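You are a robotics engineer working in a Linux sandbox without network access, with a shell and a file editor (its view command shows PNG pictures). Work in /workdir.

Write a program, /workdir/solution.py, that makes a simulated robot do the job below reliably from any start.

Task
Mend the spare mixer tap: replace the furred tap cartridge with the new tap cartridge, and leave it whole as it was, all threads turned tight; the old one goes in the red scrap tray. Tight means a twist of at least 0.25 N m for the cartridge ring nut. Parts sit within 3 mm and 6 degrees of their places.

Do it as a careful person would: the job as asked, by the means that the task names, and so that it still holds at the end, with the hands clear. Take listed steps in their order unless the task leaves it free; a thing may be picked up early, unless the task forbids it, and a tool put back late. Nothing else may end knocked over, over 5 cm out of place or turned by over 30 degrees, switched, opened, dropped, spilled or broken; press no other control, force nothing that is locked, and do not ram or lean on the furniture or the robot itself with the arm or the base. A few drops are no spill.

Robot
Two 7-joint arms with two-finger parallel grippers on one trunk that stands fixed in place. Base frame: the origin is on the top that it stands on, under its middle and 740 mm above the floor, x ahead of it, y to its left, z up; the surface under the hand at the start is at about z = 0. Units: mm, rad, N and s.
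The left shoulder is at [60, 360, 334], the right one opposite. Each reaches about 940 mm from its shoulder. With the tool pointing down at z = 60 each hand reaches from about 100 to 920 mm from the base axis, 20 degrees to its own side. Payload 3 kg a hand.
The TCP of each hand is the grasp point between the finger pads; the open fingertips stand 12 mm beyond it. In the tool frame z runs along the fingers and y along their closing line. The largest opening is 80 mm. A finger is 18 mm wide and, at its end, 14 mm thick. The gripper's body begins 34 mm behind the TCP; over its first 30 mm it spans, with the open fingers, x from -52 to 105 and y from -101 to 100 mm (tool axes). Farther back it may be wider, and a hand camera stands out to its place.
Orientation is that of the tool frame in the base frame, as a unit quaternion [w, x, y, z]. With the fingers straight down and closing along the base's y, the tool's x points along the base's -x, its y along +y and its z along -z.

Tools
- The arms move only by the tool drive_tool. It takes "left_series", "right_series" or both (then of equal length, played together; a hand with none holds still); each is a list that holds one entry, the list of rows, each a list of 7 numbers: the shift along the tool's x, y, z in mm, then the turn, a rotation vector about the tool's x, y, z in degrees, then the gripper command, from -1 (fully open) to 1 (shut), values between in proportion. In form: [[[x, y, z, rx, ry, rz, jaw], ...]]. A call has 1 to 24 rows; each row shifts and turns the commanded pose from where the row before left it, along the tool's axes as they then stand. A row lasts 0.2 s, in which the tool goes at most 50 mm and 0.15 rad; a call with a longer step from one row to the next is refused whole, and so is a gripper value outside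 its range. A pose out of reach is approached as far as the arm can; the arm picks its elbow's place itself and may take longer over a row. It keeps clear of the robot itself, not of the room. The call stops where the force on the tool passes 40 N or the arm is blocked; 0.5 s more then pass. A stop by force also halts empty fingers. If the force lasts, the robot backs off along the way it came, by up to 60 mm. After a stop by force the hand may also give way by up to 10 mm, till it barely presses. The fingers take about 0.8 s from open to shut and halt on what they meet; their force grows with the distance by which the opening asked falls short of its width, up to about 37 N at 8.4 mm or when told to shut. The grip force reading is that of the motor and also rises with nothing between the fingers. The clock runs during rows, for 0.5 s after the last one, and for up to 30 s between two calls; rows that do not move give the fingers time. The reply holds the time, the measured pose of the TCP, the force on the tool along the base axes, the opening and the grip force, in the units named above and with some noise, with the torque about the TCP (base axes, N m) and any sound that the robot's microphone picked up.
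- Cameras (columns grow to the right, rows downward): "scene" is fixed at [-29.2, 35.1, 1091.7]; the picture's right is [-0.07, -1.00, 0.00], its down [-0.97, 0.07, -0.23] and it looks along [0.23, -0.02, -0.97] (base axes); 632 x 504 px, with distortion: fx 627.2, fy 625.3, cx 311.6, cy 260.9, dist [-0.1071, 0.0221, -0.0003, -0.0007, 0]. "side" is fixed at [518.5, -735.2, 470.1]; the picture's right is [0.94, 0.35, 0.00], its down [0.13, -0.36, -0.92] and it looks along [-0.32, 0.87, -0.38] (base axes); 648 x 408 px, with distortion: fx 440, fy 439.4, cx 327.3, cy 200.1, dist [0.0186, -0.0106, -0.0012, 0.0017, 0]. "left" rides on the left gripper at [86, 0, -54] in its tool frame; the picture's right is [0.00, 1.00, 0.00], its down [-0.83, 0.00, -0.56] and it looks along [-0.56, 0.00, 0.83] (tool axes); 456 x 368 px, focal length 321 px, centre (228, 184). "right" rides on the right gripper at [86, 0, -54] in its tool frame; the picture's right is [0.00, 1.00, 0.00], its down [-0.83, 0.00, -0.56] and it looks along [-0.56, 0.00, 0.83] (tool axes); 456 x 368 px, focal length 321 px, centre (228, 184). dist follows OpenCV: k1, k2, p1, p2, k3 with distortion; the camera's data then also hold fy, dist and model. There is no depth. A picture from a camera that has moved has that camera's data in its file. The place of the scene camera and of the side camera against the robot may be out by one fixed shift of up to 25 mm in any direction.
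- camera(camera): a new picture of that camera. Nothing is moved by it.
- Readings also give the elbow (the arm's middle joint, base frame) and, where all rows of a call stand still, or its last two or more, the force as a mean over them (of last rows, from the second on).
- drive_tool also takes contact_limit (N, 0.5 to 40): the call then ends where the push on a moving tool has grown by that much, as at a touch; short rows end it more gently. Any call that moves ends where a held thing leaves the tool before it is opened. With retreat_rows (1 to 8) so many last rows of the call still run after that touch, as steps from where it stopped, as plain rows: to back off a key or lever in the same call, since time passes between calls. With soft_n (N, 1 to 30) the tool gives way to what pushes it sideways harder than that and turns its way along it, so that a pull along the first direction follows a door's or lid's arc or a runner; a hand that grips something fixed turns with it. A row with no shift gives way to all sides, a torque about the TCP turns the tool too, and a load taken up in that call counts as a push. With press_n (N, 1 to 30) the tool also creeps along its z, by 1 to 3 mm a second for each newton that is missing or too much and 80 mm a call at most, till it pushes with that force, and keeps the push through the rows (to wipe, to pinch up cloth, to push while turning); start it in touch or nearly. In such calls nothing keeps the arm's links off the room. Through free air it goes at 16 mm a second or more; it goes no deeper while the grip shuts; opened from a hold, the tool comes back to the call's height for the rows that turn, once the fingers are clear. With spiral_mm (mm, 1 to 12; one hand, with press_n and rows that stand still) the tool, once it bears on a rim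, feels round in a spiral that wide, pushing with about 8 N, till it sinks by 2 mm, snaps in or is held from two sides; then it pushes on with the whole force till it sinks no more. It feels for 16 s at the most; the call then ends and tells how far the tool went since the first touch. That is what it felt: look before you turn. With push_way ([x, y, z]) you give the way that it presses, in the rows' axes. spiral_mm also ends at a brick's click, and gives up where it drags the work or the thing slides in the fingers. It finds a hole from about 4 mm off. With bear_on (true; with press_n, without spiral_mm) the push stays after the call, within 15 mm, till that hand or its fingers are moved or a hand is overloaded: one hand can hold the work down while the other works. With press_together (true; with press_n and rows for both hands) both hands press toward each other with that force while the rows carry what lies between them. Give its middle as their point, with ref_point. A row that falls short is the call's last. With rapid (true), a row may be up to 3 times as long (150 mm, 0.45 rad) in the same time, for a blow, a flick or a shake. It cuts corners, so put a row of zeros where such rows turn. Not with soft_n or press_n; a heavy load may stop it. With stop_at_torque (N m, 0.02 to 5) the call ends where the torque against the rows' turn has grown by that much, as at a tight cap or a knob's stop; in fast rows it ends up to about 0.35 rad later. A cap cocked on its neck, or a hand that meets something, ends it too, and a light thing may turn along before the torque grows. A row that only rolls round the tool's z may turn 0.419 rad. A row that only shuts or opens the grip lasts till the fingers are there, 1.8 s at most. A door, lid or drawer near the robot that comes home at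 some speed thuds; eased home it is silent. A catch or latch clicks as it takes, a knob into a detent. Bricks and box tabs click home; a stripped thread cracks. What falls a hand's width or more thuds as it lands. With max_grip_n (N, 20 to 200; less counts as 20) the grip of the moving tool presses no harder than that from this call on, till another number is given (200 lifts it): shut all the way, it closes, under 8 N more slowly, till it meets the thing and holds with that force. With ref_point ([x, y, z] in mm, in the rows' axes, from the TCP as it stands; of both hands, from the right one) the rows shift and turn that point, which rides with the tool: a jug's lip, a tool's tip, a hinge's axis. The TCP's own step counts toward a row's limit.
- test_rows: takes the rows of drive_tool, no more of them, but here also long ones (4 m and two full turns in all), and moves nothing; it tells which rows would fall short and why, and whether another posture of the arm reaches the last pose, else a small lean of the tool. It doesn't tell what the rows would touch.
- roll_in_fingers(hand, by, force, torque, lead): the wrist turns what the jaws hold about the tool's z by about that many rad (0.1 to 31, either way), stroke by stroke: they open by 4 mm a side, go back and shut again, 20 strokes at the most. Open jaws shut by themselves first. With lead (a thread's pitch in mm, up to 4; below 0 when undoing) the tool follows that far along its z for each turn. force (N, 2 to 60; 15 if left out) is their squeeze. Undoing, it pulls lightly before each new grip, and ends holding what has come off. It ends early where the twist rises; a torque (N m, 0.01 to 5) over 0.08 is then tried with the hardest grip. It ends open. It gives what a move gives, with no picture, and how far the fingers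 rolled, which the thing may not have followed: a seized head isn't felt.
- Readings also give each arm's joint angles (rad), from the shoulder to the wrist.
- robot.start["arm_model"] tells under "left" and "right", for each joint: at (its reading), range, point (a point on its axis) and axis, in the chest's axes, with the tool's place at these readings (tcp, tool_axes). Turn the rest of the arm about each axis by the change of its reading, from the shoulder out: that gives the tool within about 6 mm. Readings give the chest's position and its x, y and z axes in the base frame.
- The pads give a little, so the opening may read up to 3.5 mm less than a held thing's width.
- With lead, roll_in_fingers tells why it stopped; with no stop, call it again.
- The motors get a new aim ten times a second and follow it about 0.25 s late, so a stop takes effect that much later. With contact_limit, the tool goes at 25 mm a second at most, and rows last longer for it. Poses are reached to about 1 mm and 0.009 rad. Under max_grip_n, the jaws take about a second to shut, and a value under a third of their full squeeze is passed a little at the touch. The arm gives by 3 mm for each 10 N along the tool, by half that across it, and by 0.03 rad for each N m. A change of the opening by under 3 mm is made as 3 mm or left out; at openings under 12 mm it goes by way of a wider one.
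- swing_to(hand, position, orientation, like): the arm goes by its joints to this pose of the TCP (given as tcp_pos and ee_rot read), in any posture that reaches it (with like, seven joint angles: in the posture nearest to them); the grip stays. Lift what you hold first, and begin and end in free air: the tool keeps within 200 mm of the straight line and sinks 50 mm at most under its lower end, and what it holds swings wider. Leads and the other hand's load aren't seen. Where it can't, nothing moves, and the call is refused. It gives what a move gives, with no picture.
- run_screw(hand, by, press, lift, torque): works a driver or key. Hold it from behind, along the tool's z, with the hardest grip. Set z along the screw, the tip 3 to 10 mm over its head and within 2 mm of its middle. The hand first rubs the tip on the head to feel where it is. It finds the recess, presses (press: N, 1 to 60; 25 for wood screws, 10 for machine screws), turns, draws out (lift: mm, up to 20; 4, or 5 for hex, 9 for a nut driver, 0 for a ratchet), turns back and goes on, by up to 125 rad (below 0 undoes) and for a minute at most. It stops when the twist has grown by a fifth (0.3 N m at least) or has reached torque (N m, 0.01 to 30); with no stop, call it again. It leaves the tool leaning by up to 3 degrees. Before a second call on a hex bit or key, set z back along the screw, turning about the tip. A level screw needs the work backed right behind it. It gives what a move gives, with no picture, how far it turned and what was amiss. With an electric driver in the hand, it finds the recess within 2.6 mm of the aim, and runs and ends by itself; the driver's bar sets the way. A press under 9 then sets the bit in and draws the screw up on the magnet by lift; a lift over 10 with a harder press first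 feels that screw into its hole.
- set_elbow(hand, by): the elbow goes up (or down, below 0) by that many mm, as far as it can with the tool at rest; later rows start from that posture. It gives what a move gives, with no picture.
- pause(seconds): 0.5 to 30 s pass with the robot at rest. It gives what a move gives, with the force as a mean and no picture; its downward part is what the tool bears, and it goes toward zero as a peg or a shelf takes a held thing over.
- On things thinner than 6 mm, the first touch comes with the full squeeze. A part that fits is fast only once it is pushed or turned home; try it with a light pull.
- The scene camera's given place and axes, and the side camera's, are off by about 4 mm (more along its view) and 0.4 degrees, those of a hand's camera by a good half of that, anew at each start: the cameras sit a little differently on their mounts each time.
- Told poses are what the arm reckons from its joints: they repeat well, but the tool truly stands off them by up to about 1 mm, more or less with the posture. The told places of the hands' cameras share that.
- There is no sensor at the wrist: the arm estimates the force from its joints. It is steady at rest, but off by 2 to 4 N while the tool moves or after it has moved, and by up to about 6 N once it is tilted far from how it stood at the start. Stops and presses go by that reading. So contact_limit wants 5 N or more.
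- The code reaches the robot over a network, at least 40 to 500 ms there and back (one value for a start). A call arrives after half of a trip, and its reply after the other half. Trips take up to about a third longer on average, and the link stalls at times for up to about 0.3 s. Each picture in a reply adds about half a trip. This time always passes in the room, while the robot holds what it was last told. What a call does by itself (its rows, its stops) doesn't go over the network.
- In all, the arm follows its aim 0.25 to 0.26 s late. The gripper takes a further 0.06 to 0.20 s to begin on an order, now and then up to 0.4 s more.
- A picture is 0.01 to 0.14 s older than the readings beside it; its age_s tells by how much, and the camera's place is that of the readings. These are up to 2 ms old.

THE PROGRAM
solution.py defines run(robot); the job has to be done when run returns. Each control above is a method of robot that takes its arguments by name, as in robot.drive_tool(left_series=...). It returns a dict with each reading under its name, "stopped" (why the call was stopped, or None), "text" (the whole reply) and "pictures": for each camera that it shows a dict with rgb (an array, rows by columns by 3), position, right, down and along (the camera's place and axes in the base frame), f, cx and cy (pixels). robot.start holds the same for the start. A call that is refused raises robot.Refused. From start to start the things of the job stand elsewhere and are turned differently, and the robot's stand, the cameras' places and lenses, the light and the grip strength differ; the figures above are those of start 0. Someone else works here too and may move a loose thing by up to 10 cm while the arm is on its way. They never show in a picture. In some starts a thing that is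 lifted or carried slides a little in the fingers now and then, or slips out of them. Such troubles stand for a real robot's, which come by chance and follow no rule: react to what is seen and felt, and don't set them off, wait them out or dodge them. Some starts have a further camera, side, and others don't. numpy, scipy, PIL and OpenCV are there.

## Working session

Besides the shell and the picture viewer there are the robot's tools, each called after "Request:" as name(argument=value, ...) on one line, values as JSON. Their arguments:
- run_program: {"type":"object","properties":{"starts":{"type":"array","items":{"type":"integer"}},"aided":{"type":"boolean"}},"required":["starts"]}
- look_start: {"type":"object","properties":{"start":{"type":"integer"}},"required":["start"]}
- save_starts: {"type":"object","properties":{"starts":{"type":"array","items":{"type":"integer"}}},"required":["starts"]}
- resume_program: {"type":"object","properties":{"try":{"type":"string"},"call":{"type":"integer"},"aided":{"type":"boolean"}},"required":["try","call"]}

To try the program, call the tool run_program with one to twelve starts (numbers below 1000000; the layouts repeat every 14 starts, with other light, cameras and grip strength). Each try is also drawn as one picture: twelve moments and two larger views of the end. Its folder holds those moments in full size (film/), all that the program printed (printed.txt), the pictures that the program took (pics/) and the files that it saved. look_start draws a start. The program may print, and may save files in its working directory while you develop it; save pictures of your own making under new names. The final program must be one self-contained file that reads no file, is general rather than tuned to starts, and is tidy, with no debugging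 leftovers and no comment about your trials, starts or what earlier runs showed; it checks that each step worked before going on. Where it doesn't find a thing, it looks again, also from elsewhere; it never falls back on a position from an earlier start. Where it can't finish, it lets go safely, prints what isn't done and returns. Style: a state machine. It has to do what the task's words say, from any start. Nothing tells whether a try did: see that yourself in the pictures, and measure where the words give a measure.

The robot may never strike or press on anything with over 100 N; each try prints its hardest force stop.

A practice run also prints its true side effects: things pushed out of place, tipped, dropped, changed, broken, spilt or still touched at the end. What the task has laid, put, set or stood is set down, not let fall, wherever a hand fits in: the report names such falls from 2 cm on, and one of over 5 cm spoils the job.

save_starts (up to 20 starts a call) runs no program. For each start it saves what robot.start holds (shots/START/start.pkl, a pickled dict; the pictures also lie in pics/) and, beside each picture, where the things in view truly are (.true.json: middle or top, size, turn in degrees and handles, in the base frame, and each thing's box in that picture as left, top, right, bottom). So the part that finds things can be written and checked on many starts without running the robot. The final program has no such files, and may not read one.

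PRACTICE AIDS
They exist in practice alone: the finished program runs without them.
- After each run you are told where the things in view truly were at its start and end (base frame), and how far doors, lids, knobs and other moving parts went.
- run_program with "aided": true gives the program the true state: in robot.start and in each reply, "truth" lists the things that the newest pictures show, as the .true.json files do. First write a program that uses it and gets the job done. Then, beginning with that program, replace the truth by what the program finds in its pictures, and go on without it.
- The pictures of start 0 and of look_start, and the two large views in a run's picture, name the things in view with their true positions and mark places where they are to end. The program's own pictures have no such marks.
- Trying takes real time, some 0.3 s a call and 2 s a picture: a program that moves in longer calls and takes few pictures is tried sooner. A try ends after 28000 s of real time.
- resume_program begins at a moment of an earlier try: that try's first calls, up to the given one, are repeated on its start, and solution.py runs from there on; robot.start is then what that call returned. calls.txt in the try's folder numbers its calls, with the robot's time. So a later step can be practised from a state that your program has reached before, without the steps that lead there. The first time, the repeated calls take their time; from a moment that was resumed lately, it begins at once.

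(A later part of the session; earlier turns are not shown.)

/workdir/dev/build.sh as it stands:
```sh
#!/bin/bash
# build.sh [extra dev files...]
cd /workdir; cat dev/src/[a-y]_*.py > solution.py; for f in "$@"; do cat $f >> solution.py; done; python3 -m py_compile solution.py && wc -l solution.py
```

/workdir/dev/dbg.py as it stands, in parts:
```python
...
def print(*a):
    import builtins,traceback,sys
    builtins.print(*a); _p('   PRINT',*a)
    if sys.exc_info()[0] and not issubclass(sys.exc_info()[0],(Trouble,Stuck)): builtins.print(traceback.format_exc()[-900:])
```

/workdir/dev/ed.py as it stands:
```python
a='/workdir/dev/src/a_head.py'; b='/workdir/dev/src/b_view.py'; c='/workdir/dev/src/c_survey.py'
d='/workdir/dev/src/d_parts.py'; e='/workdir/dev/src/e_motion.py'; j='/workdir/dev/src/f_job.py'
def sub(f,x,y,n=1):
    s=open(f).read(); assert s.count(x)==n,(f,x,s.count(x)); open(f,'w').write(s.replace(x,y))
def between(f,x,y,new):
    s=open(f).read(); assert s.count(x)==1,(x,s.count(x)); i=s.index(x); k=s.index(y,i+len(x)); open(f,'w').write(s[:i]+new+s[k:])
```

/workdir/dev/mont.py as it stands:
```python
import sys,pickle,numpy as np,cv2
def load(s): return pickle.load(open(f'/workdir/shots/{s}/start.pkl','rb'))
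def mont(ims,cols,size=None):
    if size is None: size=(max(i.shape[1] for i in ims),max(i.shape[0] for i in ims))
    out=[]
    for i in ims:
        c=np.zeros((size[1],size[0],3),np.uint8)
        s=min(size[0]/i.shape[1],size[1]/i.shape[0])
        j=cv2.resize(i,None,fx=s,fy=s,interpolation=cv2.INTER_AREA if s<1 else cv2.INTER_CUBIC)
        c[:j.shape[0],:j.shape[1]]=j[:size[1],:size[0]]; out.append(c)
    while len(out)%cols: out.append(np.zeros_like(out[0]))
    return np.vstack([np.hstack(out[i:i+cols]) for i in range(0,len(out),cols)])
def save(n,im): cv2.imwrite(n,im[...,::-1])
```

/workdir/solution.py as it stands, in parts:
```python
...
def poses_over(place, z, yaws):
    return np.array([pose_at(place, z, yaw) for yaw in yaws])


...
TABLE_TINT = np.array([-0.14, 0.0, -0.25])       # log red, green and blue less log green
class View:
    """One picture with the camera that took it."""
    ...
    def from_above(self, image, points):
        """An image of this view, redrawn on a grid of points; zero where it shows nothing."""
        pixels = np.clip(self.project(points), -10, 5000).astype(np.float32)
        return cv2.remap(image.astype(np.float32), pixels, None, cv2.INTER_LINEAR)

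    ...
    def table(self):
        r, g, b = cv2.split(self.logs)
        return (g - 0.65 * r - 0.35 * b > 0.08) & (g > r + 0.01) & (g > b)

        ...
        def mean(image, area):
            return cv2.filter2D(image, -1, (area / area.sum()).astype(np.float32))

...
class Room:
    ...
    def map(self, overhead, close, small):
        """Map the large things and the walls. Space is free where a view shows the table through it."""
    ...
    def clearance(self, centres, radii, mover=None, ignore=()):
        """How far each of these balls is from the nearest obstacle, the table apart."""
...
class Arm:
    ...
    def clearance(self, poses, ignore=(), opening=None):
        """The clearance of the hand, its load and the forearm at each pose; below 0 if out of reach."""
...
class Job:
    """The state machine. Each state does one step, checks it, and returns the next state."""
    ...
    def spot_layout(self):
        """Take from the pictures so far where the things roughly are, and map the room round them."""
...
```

```bash
cd /workdir/dev; cat > /tmp/r126.py <<'EOF'
import sys,json,pickle,numpy as np,cv2
sys.path.insert(0,'/workdir'); sys.path.insert(0,'/workdir/dev')
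import solution as S
from mont import *
def pic(n):
    j=json.load(open(f'/workdir/runs/073_start126/pics/{n}.json')); j['rgb']=cv2.imread(f'/workdir/runs/073_start126/pics/{n}.png')[...,::-1]; return j
class R: start=load(126)
job=S.Job(R())
job.overheads=[S.View(pic('008_scene')),S.View(R.start['pictures']['scene'])]
job.close_views=[S.View(R.start['pictures'][a.side]) for a in job.arms]+[S.View(pic('010_right')),S.View(pic('013_right'))]
job.spot_layout()
print(job.tap.foot,job.tray.foot,[a.side for a in job.arms],job.lies[S.NEW].foot if S.NEW in job.lies else None)
print(json.load(open('/workdir/shots/126/pics/000_scene.true.json')) if 1 else '')
for a in job.arms:
    poses=S.poses_over(job.tap.foot,235.,np.arange(0,360,15.))
    print(a.side,a.clearance(poses,['arms']).round())
r=job.room
im=[np.dstack([(r.to_clutter[k]==0)*255,(r.to_wall<0)*255,job.overheads[0].from_above(job.overheads[0].table,S.GRID)*128]).astype(np.uint8)[::-1,::-1] for k in (0,8,15)]
save('/tmp/m126.png',mont([job.overheads[0].rgb,job.overheads[1].rgb,job.close_views[2].rgb]+im,3,(560,420)))
EOF
python3 /tmp/r126.py
```

```text
[516. -98.   0.] [ 256. -252.    0.] ['right', 'left'] [160.  -2.   0.]
{'time_s': 0.0, 'things': [{'name': 'new tap cartridge', 'centre': [171.0, -4.0, 34.0], 'size': [35.0, 35.0, 68.0], 'yaw': -99.0, 'tilt': 0, 'foot_top_z': [0.0, 68.0], 'box': [312, 297, 326, 316]}, {'name': 'cartridge ring nut', 'centre': [260.0, 240.0, 96.0], 'size': [50.0, 50.0, 25.0], 'yaw': -180.0, 'tilt': 0, 'foot_top_z': [84.0, 109.0], 'box': [213, 229, 236, 249]}, {'name': 'mixer lever', 'centre': [260.0, 274.0, 129.0], 'size': [42.0, 110.0, 32.0], 'yaw': -180.0, 'tilt': 0, 'foot_top_z': [114.0, 145.0], 'box': [184, 217, 232, 242]}, {'name': 'scrap dish', 'top': [255.0, -260.0, 4.0], 'size':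 [124.0, 94.0], 'yaw': -90.0}, {'name': 'hobby tool box lid', 'centre': [684.0, 590.0, 167.0], 'handles': [[578.0, 590.0, 131.0]], 'moves': 'turns', 'axis': [0.0, 1.0, 0.0], 'pivot': [791.0, 590.0, 125.0], 'now': -0.0, 'shut_open': [0.0, 105.0], 'box': [100, 5, 224, 104]}, {'name': 'leaflet', 'centre': [572.0, 45.0, 133.0], 'size': [420.0, 193.0, 265.0], 'yaw': -94.0, 'tilt': 0, 'foot_top_z': [0.0, 265.0], 'box': [246, 57, 439, 212]}, {'name': 'hobby tool box', 'centre': [685.0, 590.0, 62.0], 'size': [400.0, 208.0, 123.0], 'yaw': -90.0, 'tilt': 0, 'foot_top_z': [0.0, 123.0], 'box': [107, 43, 227, 129]}, {'name': 'third socket switch', 'centre': [809.0, -305.0, 287.0], 'handles': [[806.0, -305.0, 280.0]], 'moves': 'turns', 'axis': [0.0, -1.0, 0.0], 'pivot': [810.0, -305.0, 287.0], 'now': -7.0, 'shut_open': [-7.0, 7.0], 'box': [507, 35, 515, 45]}, {'name': 'fourth socket switch', 'centre': [809.0, -335.0, 287.0], 'handles': [[808.0, -335.0, 279.0]], 'moves': 'turns', 'axis': [0.0, -1.0, 0.0], 'pivot': [810.0, -335.0, 287.0], 'now': 7.0, 'shut_open': [-7.0, 7.0], 'box': [519, 38, 528, 47]}]}
right [  -4.   -3.   -4.   -4.   -7.   -7.   -5.   -3.   -4.   -7.   -7.   -7.
   -7.   -7.   -7. -100. -115. -130. -115.   -3.   -4.   -4.   -4.   -3.]
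left [  -4.   -3.   -4.   -4. -100. -115. -130. -115.   -4.   -7.   -7.   -7.
   -7.   -7.   -7.   -7.   -7.   -7.   -7.   -3.   -4.   -4.   -4.   -3.]
```

View /tmp/m126.png

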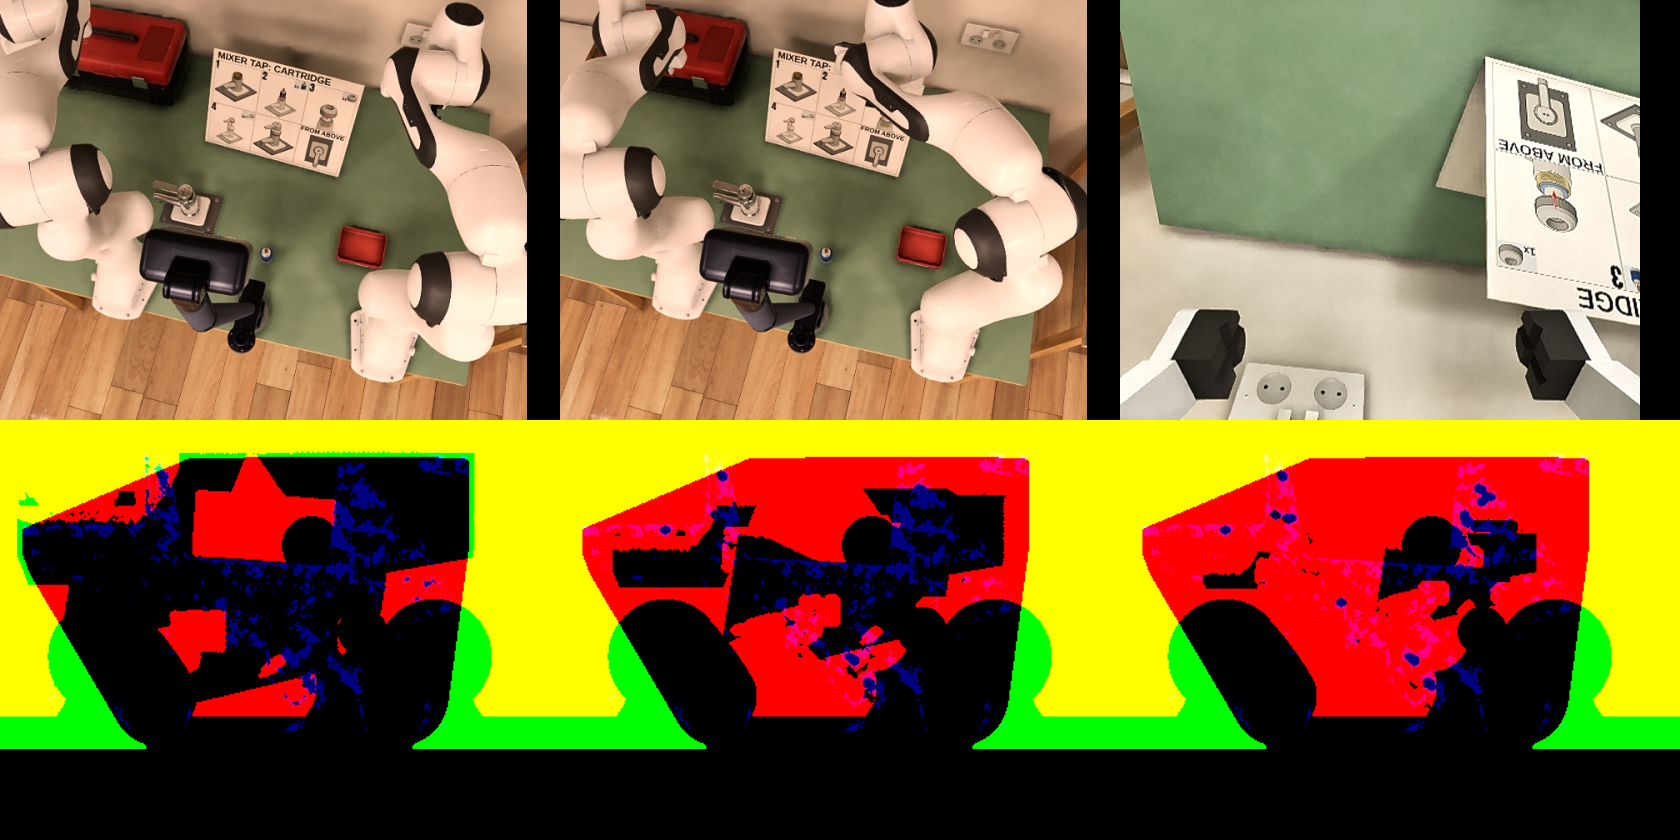

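```bash
cd /workdir/dev; cat > /tmp/cast.py <<'EOF'
import sys,json,glob,numpy as np,cv2
sys.path.insert(0,'/workdir'); sys.path.insert(0,'/workdir/dev')
import solution as S
seen={}
for f in sorted(glob.glob('/workdir/runs/*/pics/000_scene.png'))+sorted(glob.glob('/workdir/shots/*/pics/000_scene.png')):
    d=f.split('/')[3]; s=int(d.split('start')[-1]); seen[s]=f
rows=[]
for s,f in sorted(seen.items()):
    out=[]
    for cam in('scene','left','right'):
        rgb=cv2.imread(f.replace('scene',cam))[...,::-1]
        logs=np.log(cv2.GaussianBlur(rgb.astype(np.float32),(0,0),0.7)+12); t=logs-logs[...,1:2]
        g0=(t[...,0]<-0.02)&(t[...,2]<-0.05)&(t@[0.65,0,0.35]<-0.09)
        g1=(t[...,0]<0.08)&(t[...,2]<-0.05)&(t@[0.65,0,0.35]<-0.07)
        m=np.median(t[g1],axis=0) if g1.any() else np.zeros(3)
        out+= [g0.mean(),g1.mean(),m[0],m[2]]
    rows.append([s]+out)
rows=np.array(rows); np.set_printoptions(precision=2,suppress=True,linewidth=200)
print(len(rows))
o=np.argsort(-rows[:,3]); print(rows[o[:14]]); print(rows[o[-6:]])
o=np.argsort(-rows[:,4]); print(rows[o[:5]]); print(rows[o[-5:]])
for k in(7,11):
    ok=rows[:,k-1]>.1; print(np.percentile(rows[ok,k],[0,1,10,50,90,99,100]),np.percentile(rows[ok,k+1],[0,1,10,50,90,99,100]))
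EOF
python3 /tmp/cast.py
```

```text
117
[[126.     0.     0.22  -0.    -0.34   0.48   0.5   -0.16  -0.25   0.24   0.24  -0.15  -0.26]
 [ 17.     0.21   0.24  -0.05  -0.33   0.26   0.28  -0.07  -0.34   0.18   0.18  -0.1   -0.35]
 [ 31.     0.18   0.2   -0.05  -0.3    0.34   0.35  -0.13  -0.29   0.28   0.28  -0.06  -0.39]
 [ 59.     0.33   0.38  -0.06  -0.31   0.24   0.26  -0.07  -0.34   0.21   0.21  -0.12  -0.31]
 [151.     0.41   0.48  -0.06  -0.23   0.63   0.63  -0.12  -0.21   0.29   0.29  -0.15  -0.24]
 [ 10.     0.36   0.39  -0.07  -0.3    0.39   0.41  -0.09  -0.31   0.16   0.16  -0.09  -0.36]
 [116.     0.25   0.26  -0.07  -0.32   0.3    0.33  -0.11  -0.3    0.26   0.26  -0.12  -0.3 ]
 [ 11.     0.37   0.41  -0.07  -0.29   0.66   0.69  -0.11  -0.24   0.28   0.29  -0.15  -0.26]
 [128.     0.18   0.18  -0.08  -0.29   0.4    0.41  -0.11  -0.29   0.11   0.11  -0.13  -0.31]
 [ 41.     0.43   0.43  -0.08  -0.33   0.39   0.42  -0.08  -0.33   0.     0.     0.05  -0.32]
 [  3.     0.36   0.37  -0.09  -0.25   0.25   0.25  -0.1   -0.28   0.15   0.15  -0.14  -0.27]
 [ 53.     0.35   0.36  -0.09  -0.28   0.67   0.68  -0.14  -0.23   0.24   0.25  -0.13  -0.26]
 [115.     0.29   0.3   -0.1   -0.25   0.29   0.3   -0.12  -0.27   0.26   0.26  -0.12  -0.27]
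 [107.     0.48   0.48  -0.11  -0.26   0.4    0.42  -0.13  -0.27   0.28   0.28  -0.14  -0.24]]
[[ 58.     0.33   0.34  -0.22  -0.2    0.38   0.39  -0.19  -0.24   0.09   0.09  -0.19  -0.24]
 [121.     0.41   0.41  -0.22  -0.16   0.37   0.38  -0.21  -0.17   0.28   0.28  -0.18  -0.18]
 [106.     0.42   0.43  -0.23  -0.17   0.48   0.49  -0.22  -0.17   0.16   0.16  -0.23  -0.17]
 [ 75.     0.36   0.36  -0.24  -0.14   0.48   0.48  -0.2   -0.15   0.18   0.18  -0.19  -0.15]
 [ 49.     0.42   0.43  -0.24  -0.19   0.38   0.39  -0.22  -0.17   0.26   0.26  -0.23  -0.21]
 [109.     0.29   0.31  -0.3   -0.09   0.6    0.61  -0.19  -0.14   0.26   0.27  -0.15  -0.26]]
[[109.     0.29   0.31  -0.3   -0.09   0.6    0.61  -0.19  -0.14   0.26   0.27  -0.15  -0.26]
 [ 75.     0.36   0.36  -0.24  -0.14   0.48   0.48  -0.2   -0.15   0.18   0.18  -0.19  -0.15]
 [121.     0.41   0.41  -0.22  -0.16   0.37   0.38  -0.21  -0.17   0.28   0.28  -0.18  -0.18]
 [ 37.     0.3    0.3   -0.21  -0.16   0.37   0.38  -0.2   -0.17   0.18   0.18  -0.18  -0.18]
 [106.     0.42   0.43  -0.23  -0.17   0.48   0.49  -0.22  -0.17   0.16   0.16  -0.23  -0.17]]
[[ 17.     0.21   0.24  -0.05  -0.33   0.26   0.28  -0.07  -0.34   0.18   0.18  -0.1   -0.35]
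 [ 13.     0.25   0.26  -0.11  -0.33   0.38   0.39  -0.08  -0.34   0.06   0.07  -0.06  -0.38]
 [ 41.     0.43   0.43  -0.08  -0.33   0.39   0.42  -0.08  -0.33   0.     0.     0.05  -0.32]
 [ 51.     0.4    0.42  -0.11  -0.33   0.42   0.45  -0.1   -0.34   0.1    0.1   -0.14  -0.33]
 [126.     0.     0.22  -0.    -0.34   0.48   0.5   -0.16  -0.25   0.24   0.24  -0.15  -0.26]]
[-0.22 -0.22 -0.19 -0.15 -0.1  -0.07 -0.04] [-0.35 -0.34 -0.3  -0.25 -0.19 -0.15 -0.14]
[-0.26 -0.24 -0.19 -0.15 -0.11 -0.01  0.02] [-0.39 -0.36 -0.33 -0.26 -0.21 -0.17 -0.15]
```

```bash
cd /workdir/dev; cp -r src src_v7; cat > /tmp/x.py <<'EOF'
from ed import *
between(b,'''        tint = logs - logs[..., 1:2]
''','''    @cached_property
    def blue''','''        tint, cast = logs - logs[..., 1:2] - TABLE_TINT, np.zeros(3, np.float32)
        for warmth, purple in ((0.4, 0.1), (0.2, 0.08)):
            green = (abs((tint - cast) @ [1, 0, -1]) < warmth) & (abs((tint - cast) @ [0.65, 0, 0.35]) < purple)
            if green.mean() > 0.05:
                cast = np.median(tint[green], axis=0).astype(np.float32)
        return logs - cast

''')
EOF
PYTHONPATH=. python3 /tmp/x.py; ./build.sh; python3 /tmp/r126.py | cut -c1-200
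cat > /tmp/cast2.py <<'EOF'
import sys,json,glob,numpy as np,cv2,importlib.util
sys.path.insert(0,'/workdir'); sys.path.insert(0,'/workdir/dev')
import solution as S, final_073 as O
from multiprocessing import Pool
def one(f):
    j=json.load(open(f[:-4]+'.json')); j['rgb']=cv2.imread(f)[...,::-1]
    a,b=S.View(j),O.View(j)
    return f,(a.logs-b.logs)[0,0],a.table.mean(),b.table.mean()
if __name__=='__main__':
    fs=sorted(glob.glob('/workdir/runs/0[67][13]_*/pics/*.png')); fs=[f for f in fs if 'side' not in f]
    print(len(fs))
    R=Pool(4).map(one,fs)
    d=np.array([r[1] for r in R]); print(np.percentile(abs(d).max(1),[50,90,99,100]))
    for r in sorted(R,key=lambda r:-abs(r[1]).max())[:15]: print(r[0][14:],r[1].round(2),round(r[2],2),round(r[3],2))
EOF
nproc; python3 /tmp/cast2.py
```

```text
1960 solution.py
[260. 250.   0.] [ 254. -246.    0.] ['right', 'left'] [164.   6.   0.]
{'time_s': 0.0, 'things': [{'name': 'new tap cartridge', 'centre': [171.0, -4.0, 34.0], 'size': [35.0, 35.0, 68.0], 'yaw': -99.0, 'tilt': 0, 'foot_top_z': [0.0, 68.0], 'box': [312, 297, 326, 316]}, {'
right [  72.   72.   72.   67.   65.   62.   64.   72.   72.   72.   72.   72.
   72.   72.   65.   62.   66.   66. -103. -118. -127. -112.   60.   64.]
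left [-119. -119. -119. -119. -119. -119. -119. -129. -119. -119. -119. -119.
 -119. -119. -119. -119. -119. -119. -119. -119. -119. -119. -119. -119.]
2
998
[0.00022244 0.00270534 0.01236072 0.13876724]
073_start126/pics/008_scene.png [-0.14  0.    0.09] 0.24 0.04
073_start126/pics/000_scene.png [-0.14  0.    0.09] 0.22 0.04
061_start121/pics/187_right.png [-0.    0.   -0.02] 0.5 0.48
073_start132/pics/038_right.png [-0.02  0.   -0.01] 0.64 0.61
073_start132/pics/045_right.png [-0.01  0.   -0.01] 0.62 0.6
073_start151/pics/008_scene.png [-0.    0.   -0.01] 0.56 0.56
061_start121/pics/193_right.png [-0.    0.   -0.01] 0.61 0.6
073_start151/pics/000_scene.png [-0.    0.   -0.01] 0.49 0.49
073_start151/pics/402_scene.png [-0.    0.   -0.01] 0.57 0.56
061_start121/pics/185_right.png [-0.    0.   -0.01] 0.48 0.46
073_start132/pics/260_right.png [-0.01  0.   -0.01] 0.67 0.65
073_start151/pics/041_scene.png [-0.    0.   -0.01] 0.48 0.48
073_start131/pics/045_right.png [-0.    0.   -0.01] 0.51 0.5
073_start131/pics/038_right.png [-0.    0.   -0.01] 0.55 0.53
073_start132/pics/250_right.png [-0.01  0.   -0.  ] 0.6 0.58
```

Request:
save_starts(starts=[200,201,202,203,204,205,206,207,208,209,210,211,212,213,214,215,216,217,218,219])

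```text
shots/200: start.pkl, pics/000_scene.true.json, pics/000_right.true.json, pics/000_left.true.json, pics/000_side.true.json
shots/201: start.pkl, pics/000_scene.true.json, pics/000_right.true.json, pics/000_left.true.json, pics/000_side.true.json
shots/202: start.pkl, pics/000_scene.true.json, pics/000_right.true.json, pics/000_left.true.json, pics/000_side.true.json
shots/203: start.pkl, pics/000_scene.true.json, pics/000_right.true.json, pics/000_left.true.json, pics/000_side.true.json
shots/204: start.pkl, pics/000_scene.true.json, pics/000_right.true.json, pics/000_left.true.json, pics/000_side.true.json
shots/205: start.pkl, pics/000_scene.true.json, pics/000_right.true.json, pics/000_left.true.json, pics/000_side.true.json
shots/206: start.pkl, pics/000_scene.true.json, pics/000_right.true.json, pics/000_left.true.json, pics/000_side.true.json
shots/207: start.pkl, pics/000_scene.true.json, pics/000_right.true.json, pics/000_left.true.json, pics/000_side.true.json
shots/208: start.pkl, pics/000_scene.true.json, pics/000_right.true.json, pics/000_left.true.json, pics/000_side.true.json
shots/209: start.pkl, pics/000_scene.true.json, pics/000_right.true.json, pics/000_left.true.json, pics/000_side.true.json
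shots/210: start.pkl, pics/000_scene.true.json, pics/000_right.true.json, pics/000_left.true.json, pics/000_side.true.json
shots/211: start.pkl, pics/000_scene.true.json, pics/000_right.true.json, pics/000_left.true.json, pics/000_side.true.json
shots/212: start.pkl, pics/000_scene.true.json, pics/000_right.true.json, pics/000_left.true.json, pics/000_side.true.json
shots/213: start.pkl, pics/000_scene.true.json, pics/000_right.true.json, pics/000_left.true.json, pics/000_side.true.json
shots/214: start.pkl, pics/000_scene.true.json, pics/000_right.true.json, pics/000_left.true.json, pics/000_side.true.json
shots/215: start.pkl, pics/000_scene.true.json, pics/000_right.true.json, pics/000_left.true.json, pics/000_side.true.json
shots/216: start.pkl, pics/000_scene.true.json, pics/000_right.true.json, pics/000_left.true.json, pics/000_side.true.json
shots/217: start.pkl, pics/000_scene.true.json, pics/000_right.true.json, pics/000_left.true.json, pics/000_side.true.json
shots/218: start.pkl, pics/000_scene.true.json, pics/000_right.true.json, pics/000_left.true.json, pics/000_side.true.json
shots/219: start.pkl, pics/000_scene.true.json, pics/000_right.true.json, pics/000_left.true.json, pics/000_side.true.json
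```

Request:
save_starts(starts=[220,221,222,223,224,225,226,227,228,229,230,231,232,233,234,235,236,237,238,239])

```text
shots/220: start.pkl, pics/000_scene.true.json, pics/000_right.true.json, pics/000_left.true.json, pics/000_side.true.json
shots/221: start.pkl, pics/000_scene.true.json, pics/000_right.true.json, pics/000_left.true.json, pics/000_side.true.json
shots/222: start.pkl, pics/000_scene.true.json, pics/000_right.true.json, pics/000_left.true.json, pics/000_side.true.json
shots/223: start.pkl, pics/000_scene.true.json, pics/000_right.true.json, pics/000_left.true.json, pics/000_side.true.json
shots/224: start.pkl, pics/000_scene.true.json, pics/000_right.true.json, pics/000_left.true.json, pics/000_side.true.json
shots/225: start.pkl, pics/000_scene.true.json, pics/000_right.true.json, pics/000_left.true.json, pics/000_side.true.json
shots/226: start.pkl, pics/000_scene.true.json, pics/000_right.true.json, pics/000_left.true.json, pics/000_side.true.json
shots/227: start.pkl, pics/000_scene.true.json, pics/000_right.true.json, pics/000_left.true.json, pics/000_side.true.json
shots/228: start.pkl, pics/000_scene.true.json, pics/000_right.true.json, pics/000_left.true.json, pics/000_side.true.json
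shots/229: start.pkl, pics/000_scene.true.json, pics/000_right.true.json, pics/000_left.true.json, pics/000_side.true.json
shots/230: start.pkl, pics/000_scene.true.json, pics/000_right.true.json, pics/000_left.true.json, pics/000_side.true.json
shots/231: start.pkl, pics/000_scene.true.json, pics/000_right.true.json, pics/000_left.true.json, pics/000_side.true.json
shots/232: start.pkl, pics/000_scene.true.json, pics/000_right.true.json, pics/000_left.true.json, pics/000_side.true.json
shots/233: start.pkl, pics/000_scene.true.json, pics/000_right.true.json, pics/000_left.true.json, pics/000_side.true.json
shots/234: start.pkl, pics/000_scene.true.json, pics/000_right.true.json, pics/000_left.true.json, pics/000_side.true.json
shots/235: start.pkl, pics/000_scene.true.json, pics/000_right.true.json, pics/000_left.true.json, pics/000_side.true.json
shots/236: start.pkl, pics/000_scene.true.json, pics/000_right.true.json, pics/000_left.true.json, pics/000_side.true.json
shots/237: start.pkl, pics/000_scene.true.json, pics/000_right.true.json, pics/000_left.true.json, pics/000_side.true.json
shots/238: start.pkl, pics/000_scene.true.json, pics/000_right.true.json, pics/000_left.true.json, pics/000_side.true.json
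shots/239: start.pkl, pics/000_scene.true.json, pics/000_right.true.json, pics/000_left.true.json, pics/000_side.true.json
```

Request:
save_starts(starts=[240,241,242,243,244,245,246,247,248,249,250,251,252,253,254,255,256,257,258,259])

```text
shots/240: start.pkl, pics/000_scene.true.json, pics/000_right.true.json, pics/000_left.true.json, pics/000_side.true.json
shots/241: start.pkl, pics/000_scene.true.json, pics/000_right.true.json, pics/000_left.true.json, pics/000_side.true.json
shots/242: start.pkl, pics/000_scene.true.json, pics/000_right.true.json, pics/000_left.true.json, pics/000_side.true.json
shots/243: start.pkl, pics/000_scene.true.json, pics/000_right.true.json, pics/000_left.true.json, pics/000_side.true.json
shots/244: start.pkl, pics/000_scene.true.json, pics/000_right.true.json, pics/000_left.true.json, pics/000_side.true.json
shots/245: start.pkl, pics/000_scene.true.json, pics/000_right.true.json, pics/000_left.true.json, pics/000_side.true.json
shots/246: start.pkl, pics/000_scene.true.json, pics/000_right.true.json, pics/000_left.true.json, pics/000_side.true.json
shots/247: start.pkl, pics/000_scene.true.json, pics/000_right.true.json, pics/000_left.true.json, pics/000_side.true.json
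shots/248: start.pkl, pics/000_scene.true.json, pics/000_right.true.json, pics/000_left.true.json, pics/000_side.true.json
shots/249: start.pkl, pics/000_scene.true.json, pics/000_right.true.json, pics/000_left.true.json, pics/000_side.true.json
shots/250: start.pkl, pics/000_scene.true.json, pics/000_right.true.json, pics/000_left.true.json, pics/000_side.true.json
shots/251: start.pkl, pics/000_scene.true.json, pics/000_right.true.json, pics/000_left.true.json, pics/000_side.true.json
shots/252: start.pkl, pics/000_scene.true.json, pics/000_right.true.json, pics/000_left.true.json, pics/000_side.true.json
shots/253: start.pkl, pics/000_scene.true.json, pics/000_right.true.json, pics/000_left.true.json, pics/000_side.true.json
shots/254: start.pkl, pics/000_scene.true.json, pics/000_right.true.json, pics/000_left.true.json, pics/000_side.true.json
shots/255: start.pkl, pics/000_scene.true.json, pics/000_right.true.json, pics/000_left.true.json, pics/000_side.true.json
shots/256: start.pkl, pics/000_scene.true.json, pics/000_right.true.json, pics/000_left.true.json, pics/000_side.true.json
shots/257: start.pkl, pics/000_scene.true.json, pics/000_right.true.json, pics/000_left.true.json, pics/000_side.true.json
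shots/258: start.pkl, pics/000_scene.true.json, pics/000_right.true.json, pics/000_left.true.json, pics/000_side.true.json
shots/259: start.pkl, pics/000_scene.true.json, pics/000_right.true.json, pics/000_left.true.json, pics/000_side.true.json
```

Request:
save_starts(starts=[260,261,262,263,264,265,266,267,268,269,270,271,272,273,274,275,276,277,278,279])

```text
shots/260: start.pkl, pics/000_scene.true.json, pics/000_right.true.json, pics/000_left.true.json, pics/000_side.true.json
shots/261: start.pkl, pics/000_scene.true.json, pics/000_right.true.json, pics/000_left.true.json, pics/000_side.true.json
shots/262: start.pkl, pics/000_scene.true.json, pics/000_right.true.json, pics/000_left.true.json, pics/000_side.true.json
shots/263: start.pkl, pics/000_scene.true.json, pics/000_right.true.json, pics/000_left.true.json, pics/000_side.true.json
shots/264: start.pkl, pics/000_scene.true.json, pics/000_right.true.json, pics/000_left.true.json, pics/000_side.true.json
shots/265: start.pkl, pics/000_scene.true.json, pics/000_right.true.json, pics/000_left.true.json, pics/000_side.true.json
shots/266: start.pkl, pics/000_scene.true.json, pics/000_right.true.json, pics/000_left.true.json, pics/000_side.true.json
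shots/267: start.pkl, pics/000_scene.true.json, pics/000_right.true.json, pics/000_left.true.json, pics/000_side.true.json
shots/268: start.pkl, pics/000_scene.true.json, pics/000_right.true.json, pics/000_left.true.json, pics/000_side.true.json
shots/269: start.pkl, pics/000_scene.true.json, pics/000_right.true.json, pics/000_left.true.json, pics/000_side.true.json
shots/270: start.pkl, pics/000_scene.true.json, pics/000_right.true.json, pics/000_left.true.json, pics/000_side.true.json
shots/271: start.pkl, pics/000_scene.true.json, pics/000_right.true.json, pics/000_left.true.json, pics/000_side.true.json
shots/272: start.pkl, pics/000_scene.true.json, pics/000_right.true.json, pics/000_left.true.json, pics/000_side.true.json
shots/273: start.pkl, pics/000_scene.true.json, pics/000_right.true.json, pics/000_left.true.json, pics/000_side.true.json
shots/274: start.pkl, pics/000_scene.true.json, pics/000_right.true.json, pics/000_left.true.json, pics/000_side.true.json
shots/275: start.pkl, pics/000_scene.true.json, pics/000_right.true.json, pics/000_left.true.json, pics/000_side.true.json
shots/276: start.pkl, pics/000_scene.true.json, pics/000_right.true.json, pics/000_left.true.json, pics/000_side.true.json
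shots/277: start.pkl, pics/000_scene.true.json, pics/000_right.true.json, pics/000_left.true.json, pics/000_side.true.json
shots/278: start.pkl, pics/000_scene.true.json, pics/000_right.true.json, pics/000_left.true.json, pics/000_side.true.json
shots/279: start.pkl, pics/000_scene.true.json, pics/000_right.true.json, pics/000_left.true.json, pics/000_side.true.json
```

Request:
save_starts(starts=[280,281,282,283,284,285,286,287,288,289,290,291,292,293,294,295,296,297,298,299])

```text
shots/280: start.pkl, pics/000_scene.true.json, pics/000_right.true.json, pics/000_left.true.json, pics/000_side.true.json
shots/281: start.pkl, pics/000_scene.true.json, pics/000_right.true.json, pics/000_left.true.json, pics/000_side.true.json
shots/282: start.pkl, pics/000_scene.true.json, pics/000_right.true.json, pics/000_left.true.json, pics/000_side.true.json
shots/283: start.pkl, pics/000_scene.true.json, pics/000_right.true.json, pics/000_left.true.json, pics/000_side.true.json
shots/284: start.pkl, pics/000_scene.true.json, pics/000_right.true.json, pics/000_left.true.json, pics/000_side.true.json
shots/285: start.pkl, pics/000_scene.true.json, pics/000_right.true.json, pics/000_left.true.json, pics/000_side.true.json
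shots/286: start.pkl, pics/000_scene.true.json, pics/000_right.true.json, pics/000_left.true.json, pics/000_side.true.json
shots/287: start.pkl, pics/000_scene.true.json, pics/000_right.true.json, pics/000_left.true.json, pics/000_side.true.json
shots/288: start.pkl, pics/000_scene.true.json, pics/000_right.true.json, pics/000_left.true.json, pics/000_side.true.json
shots/289: start.pkl, pics/000_scene.true.json, pics/000_right.true.json, pics/000_left.true.json, pics/000_side.true.json
shots/290: start.pkl, pics/000_scene.true.json, pics/000_right.true.json, pics/000_left.true.json, pics/000_side.true.json
shots/291: start.pkl, pics/000_scene.true.json, pics/000_right.true.json, pics/000_left.true.json, pics/000_side.true.json
shots/292: start.pkl, pics/000_scene.true.json, pics/000_right.true.json, pics/000_left.true.json, pics/000_side.true.json
shots/293: start.pkl, pics/000_scene.true.json, pics/000_right.true.json, pics/000_left.true.json, pics/000_side.true.json
shots/294: start.pkl, pics/000_scene.true.json, pics/000_right.true.json, pics/000_left.true.json, pics/000_side.true.json
shots/295: start.pkl, pics/000_scene.true.json, pics/000_right.true.json, pics/000_left.true.json, pics/000_side.true.json
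shots/296: start.pkl, pics/000_scene.true.json, pics/000_right.true.json, pics/000_left.true.json, pics/000_side.true.json
shots/297: start.pkl, pics/000_scene.true.json, pics/000_right.true.json, pics/000_left.true.json, pics/000_side.true.json
shots/298: start.pkl, pics/000_scene.true.json, pics/000_right.true.json, pics/000_left.true.json, pics/000_side.true.json
shots/299: start.pkl, pics/000_scene.true.json, pics/000_right.true.json, pics/000_left.true.json, pics/000_side.true.json
```

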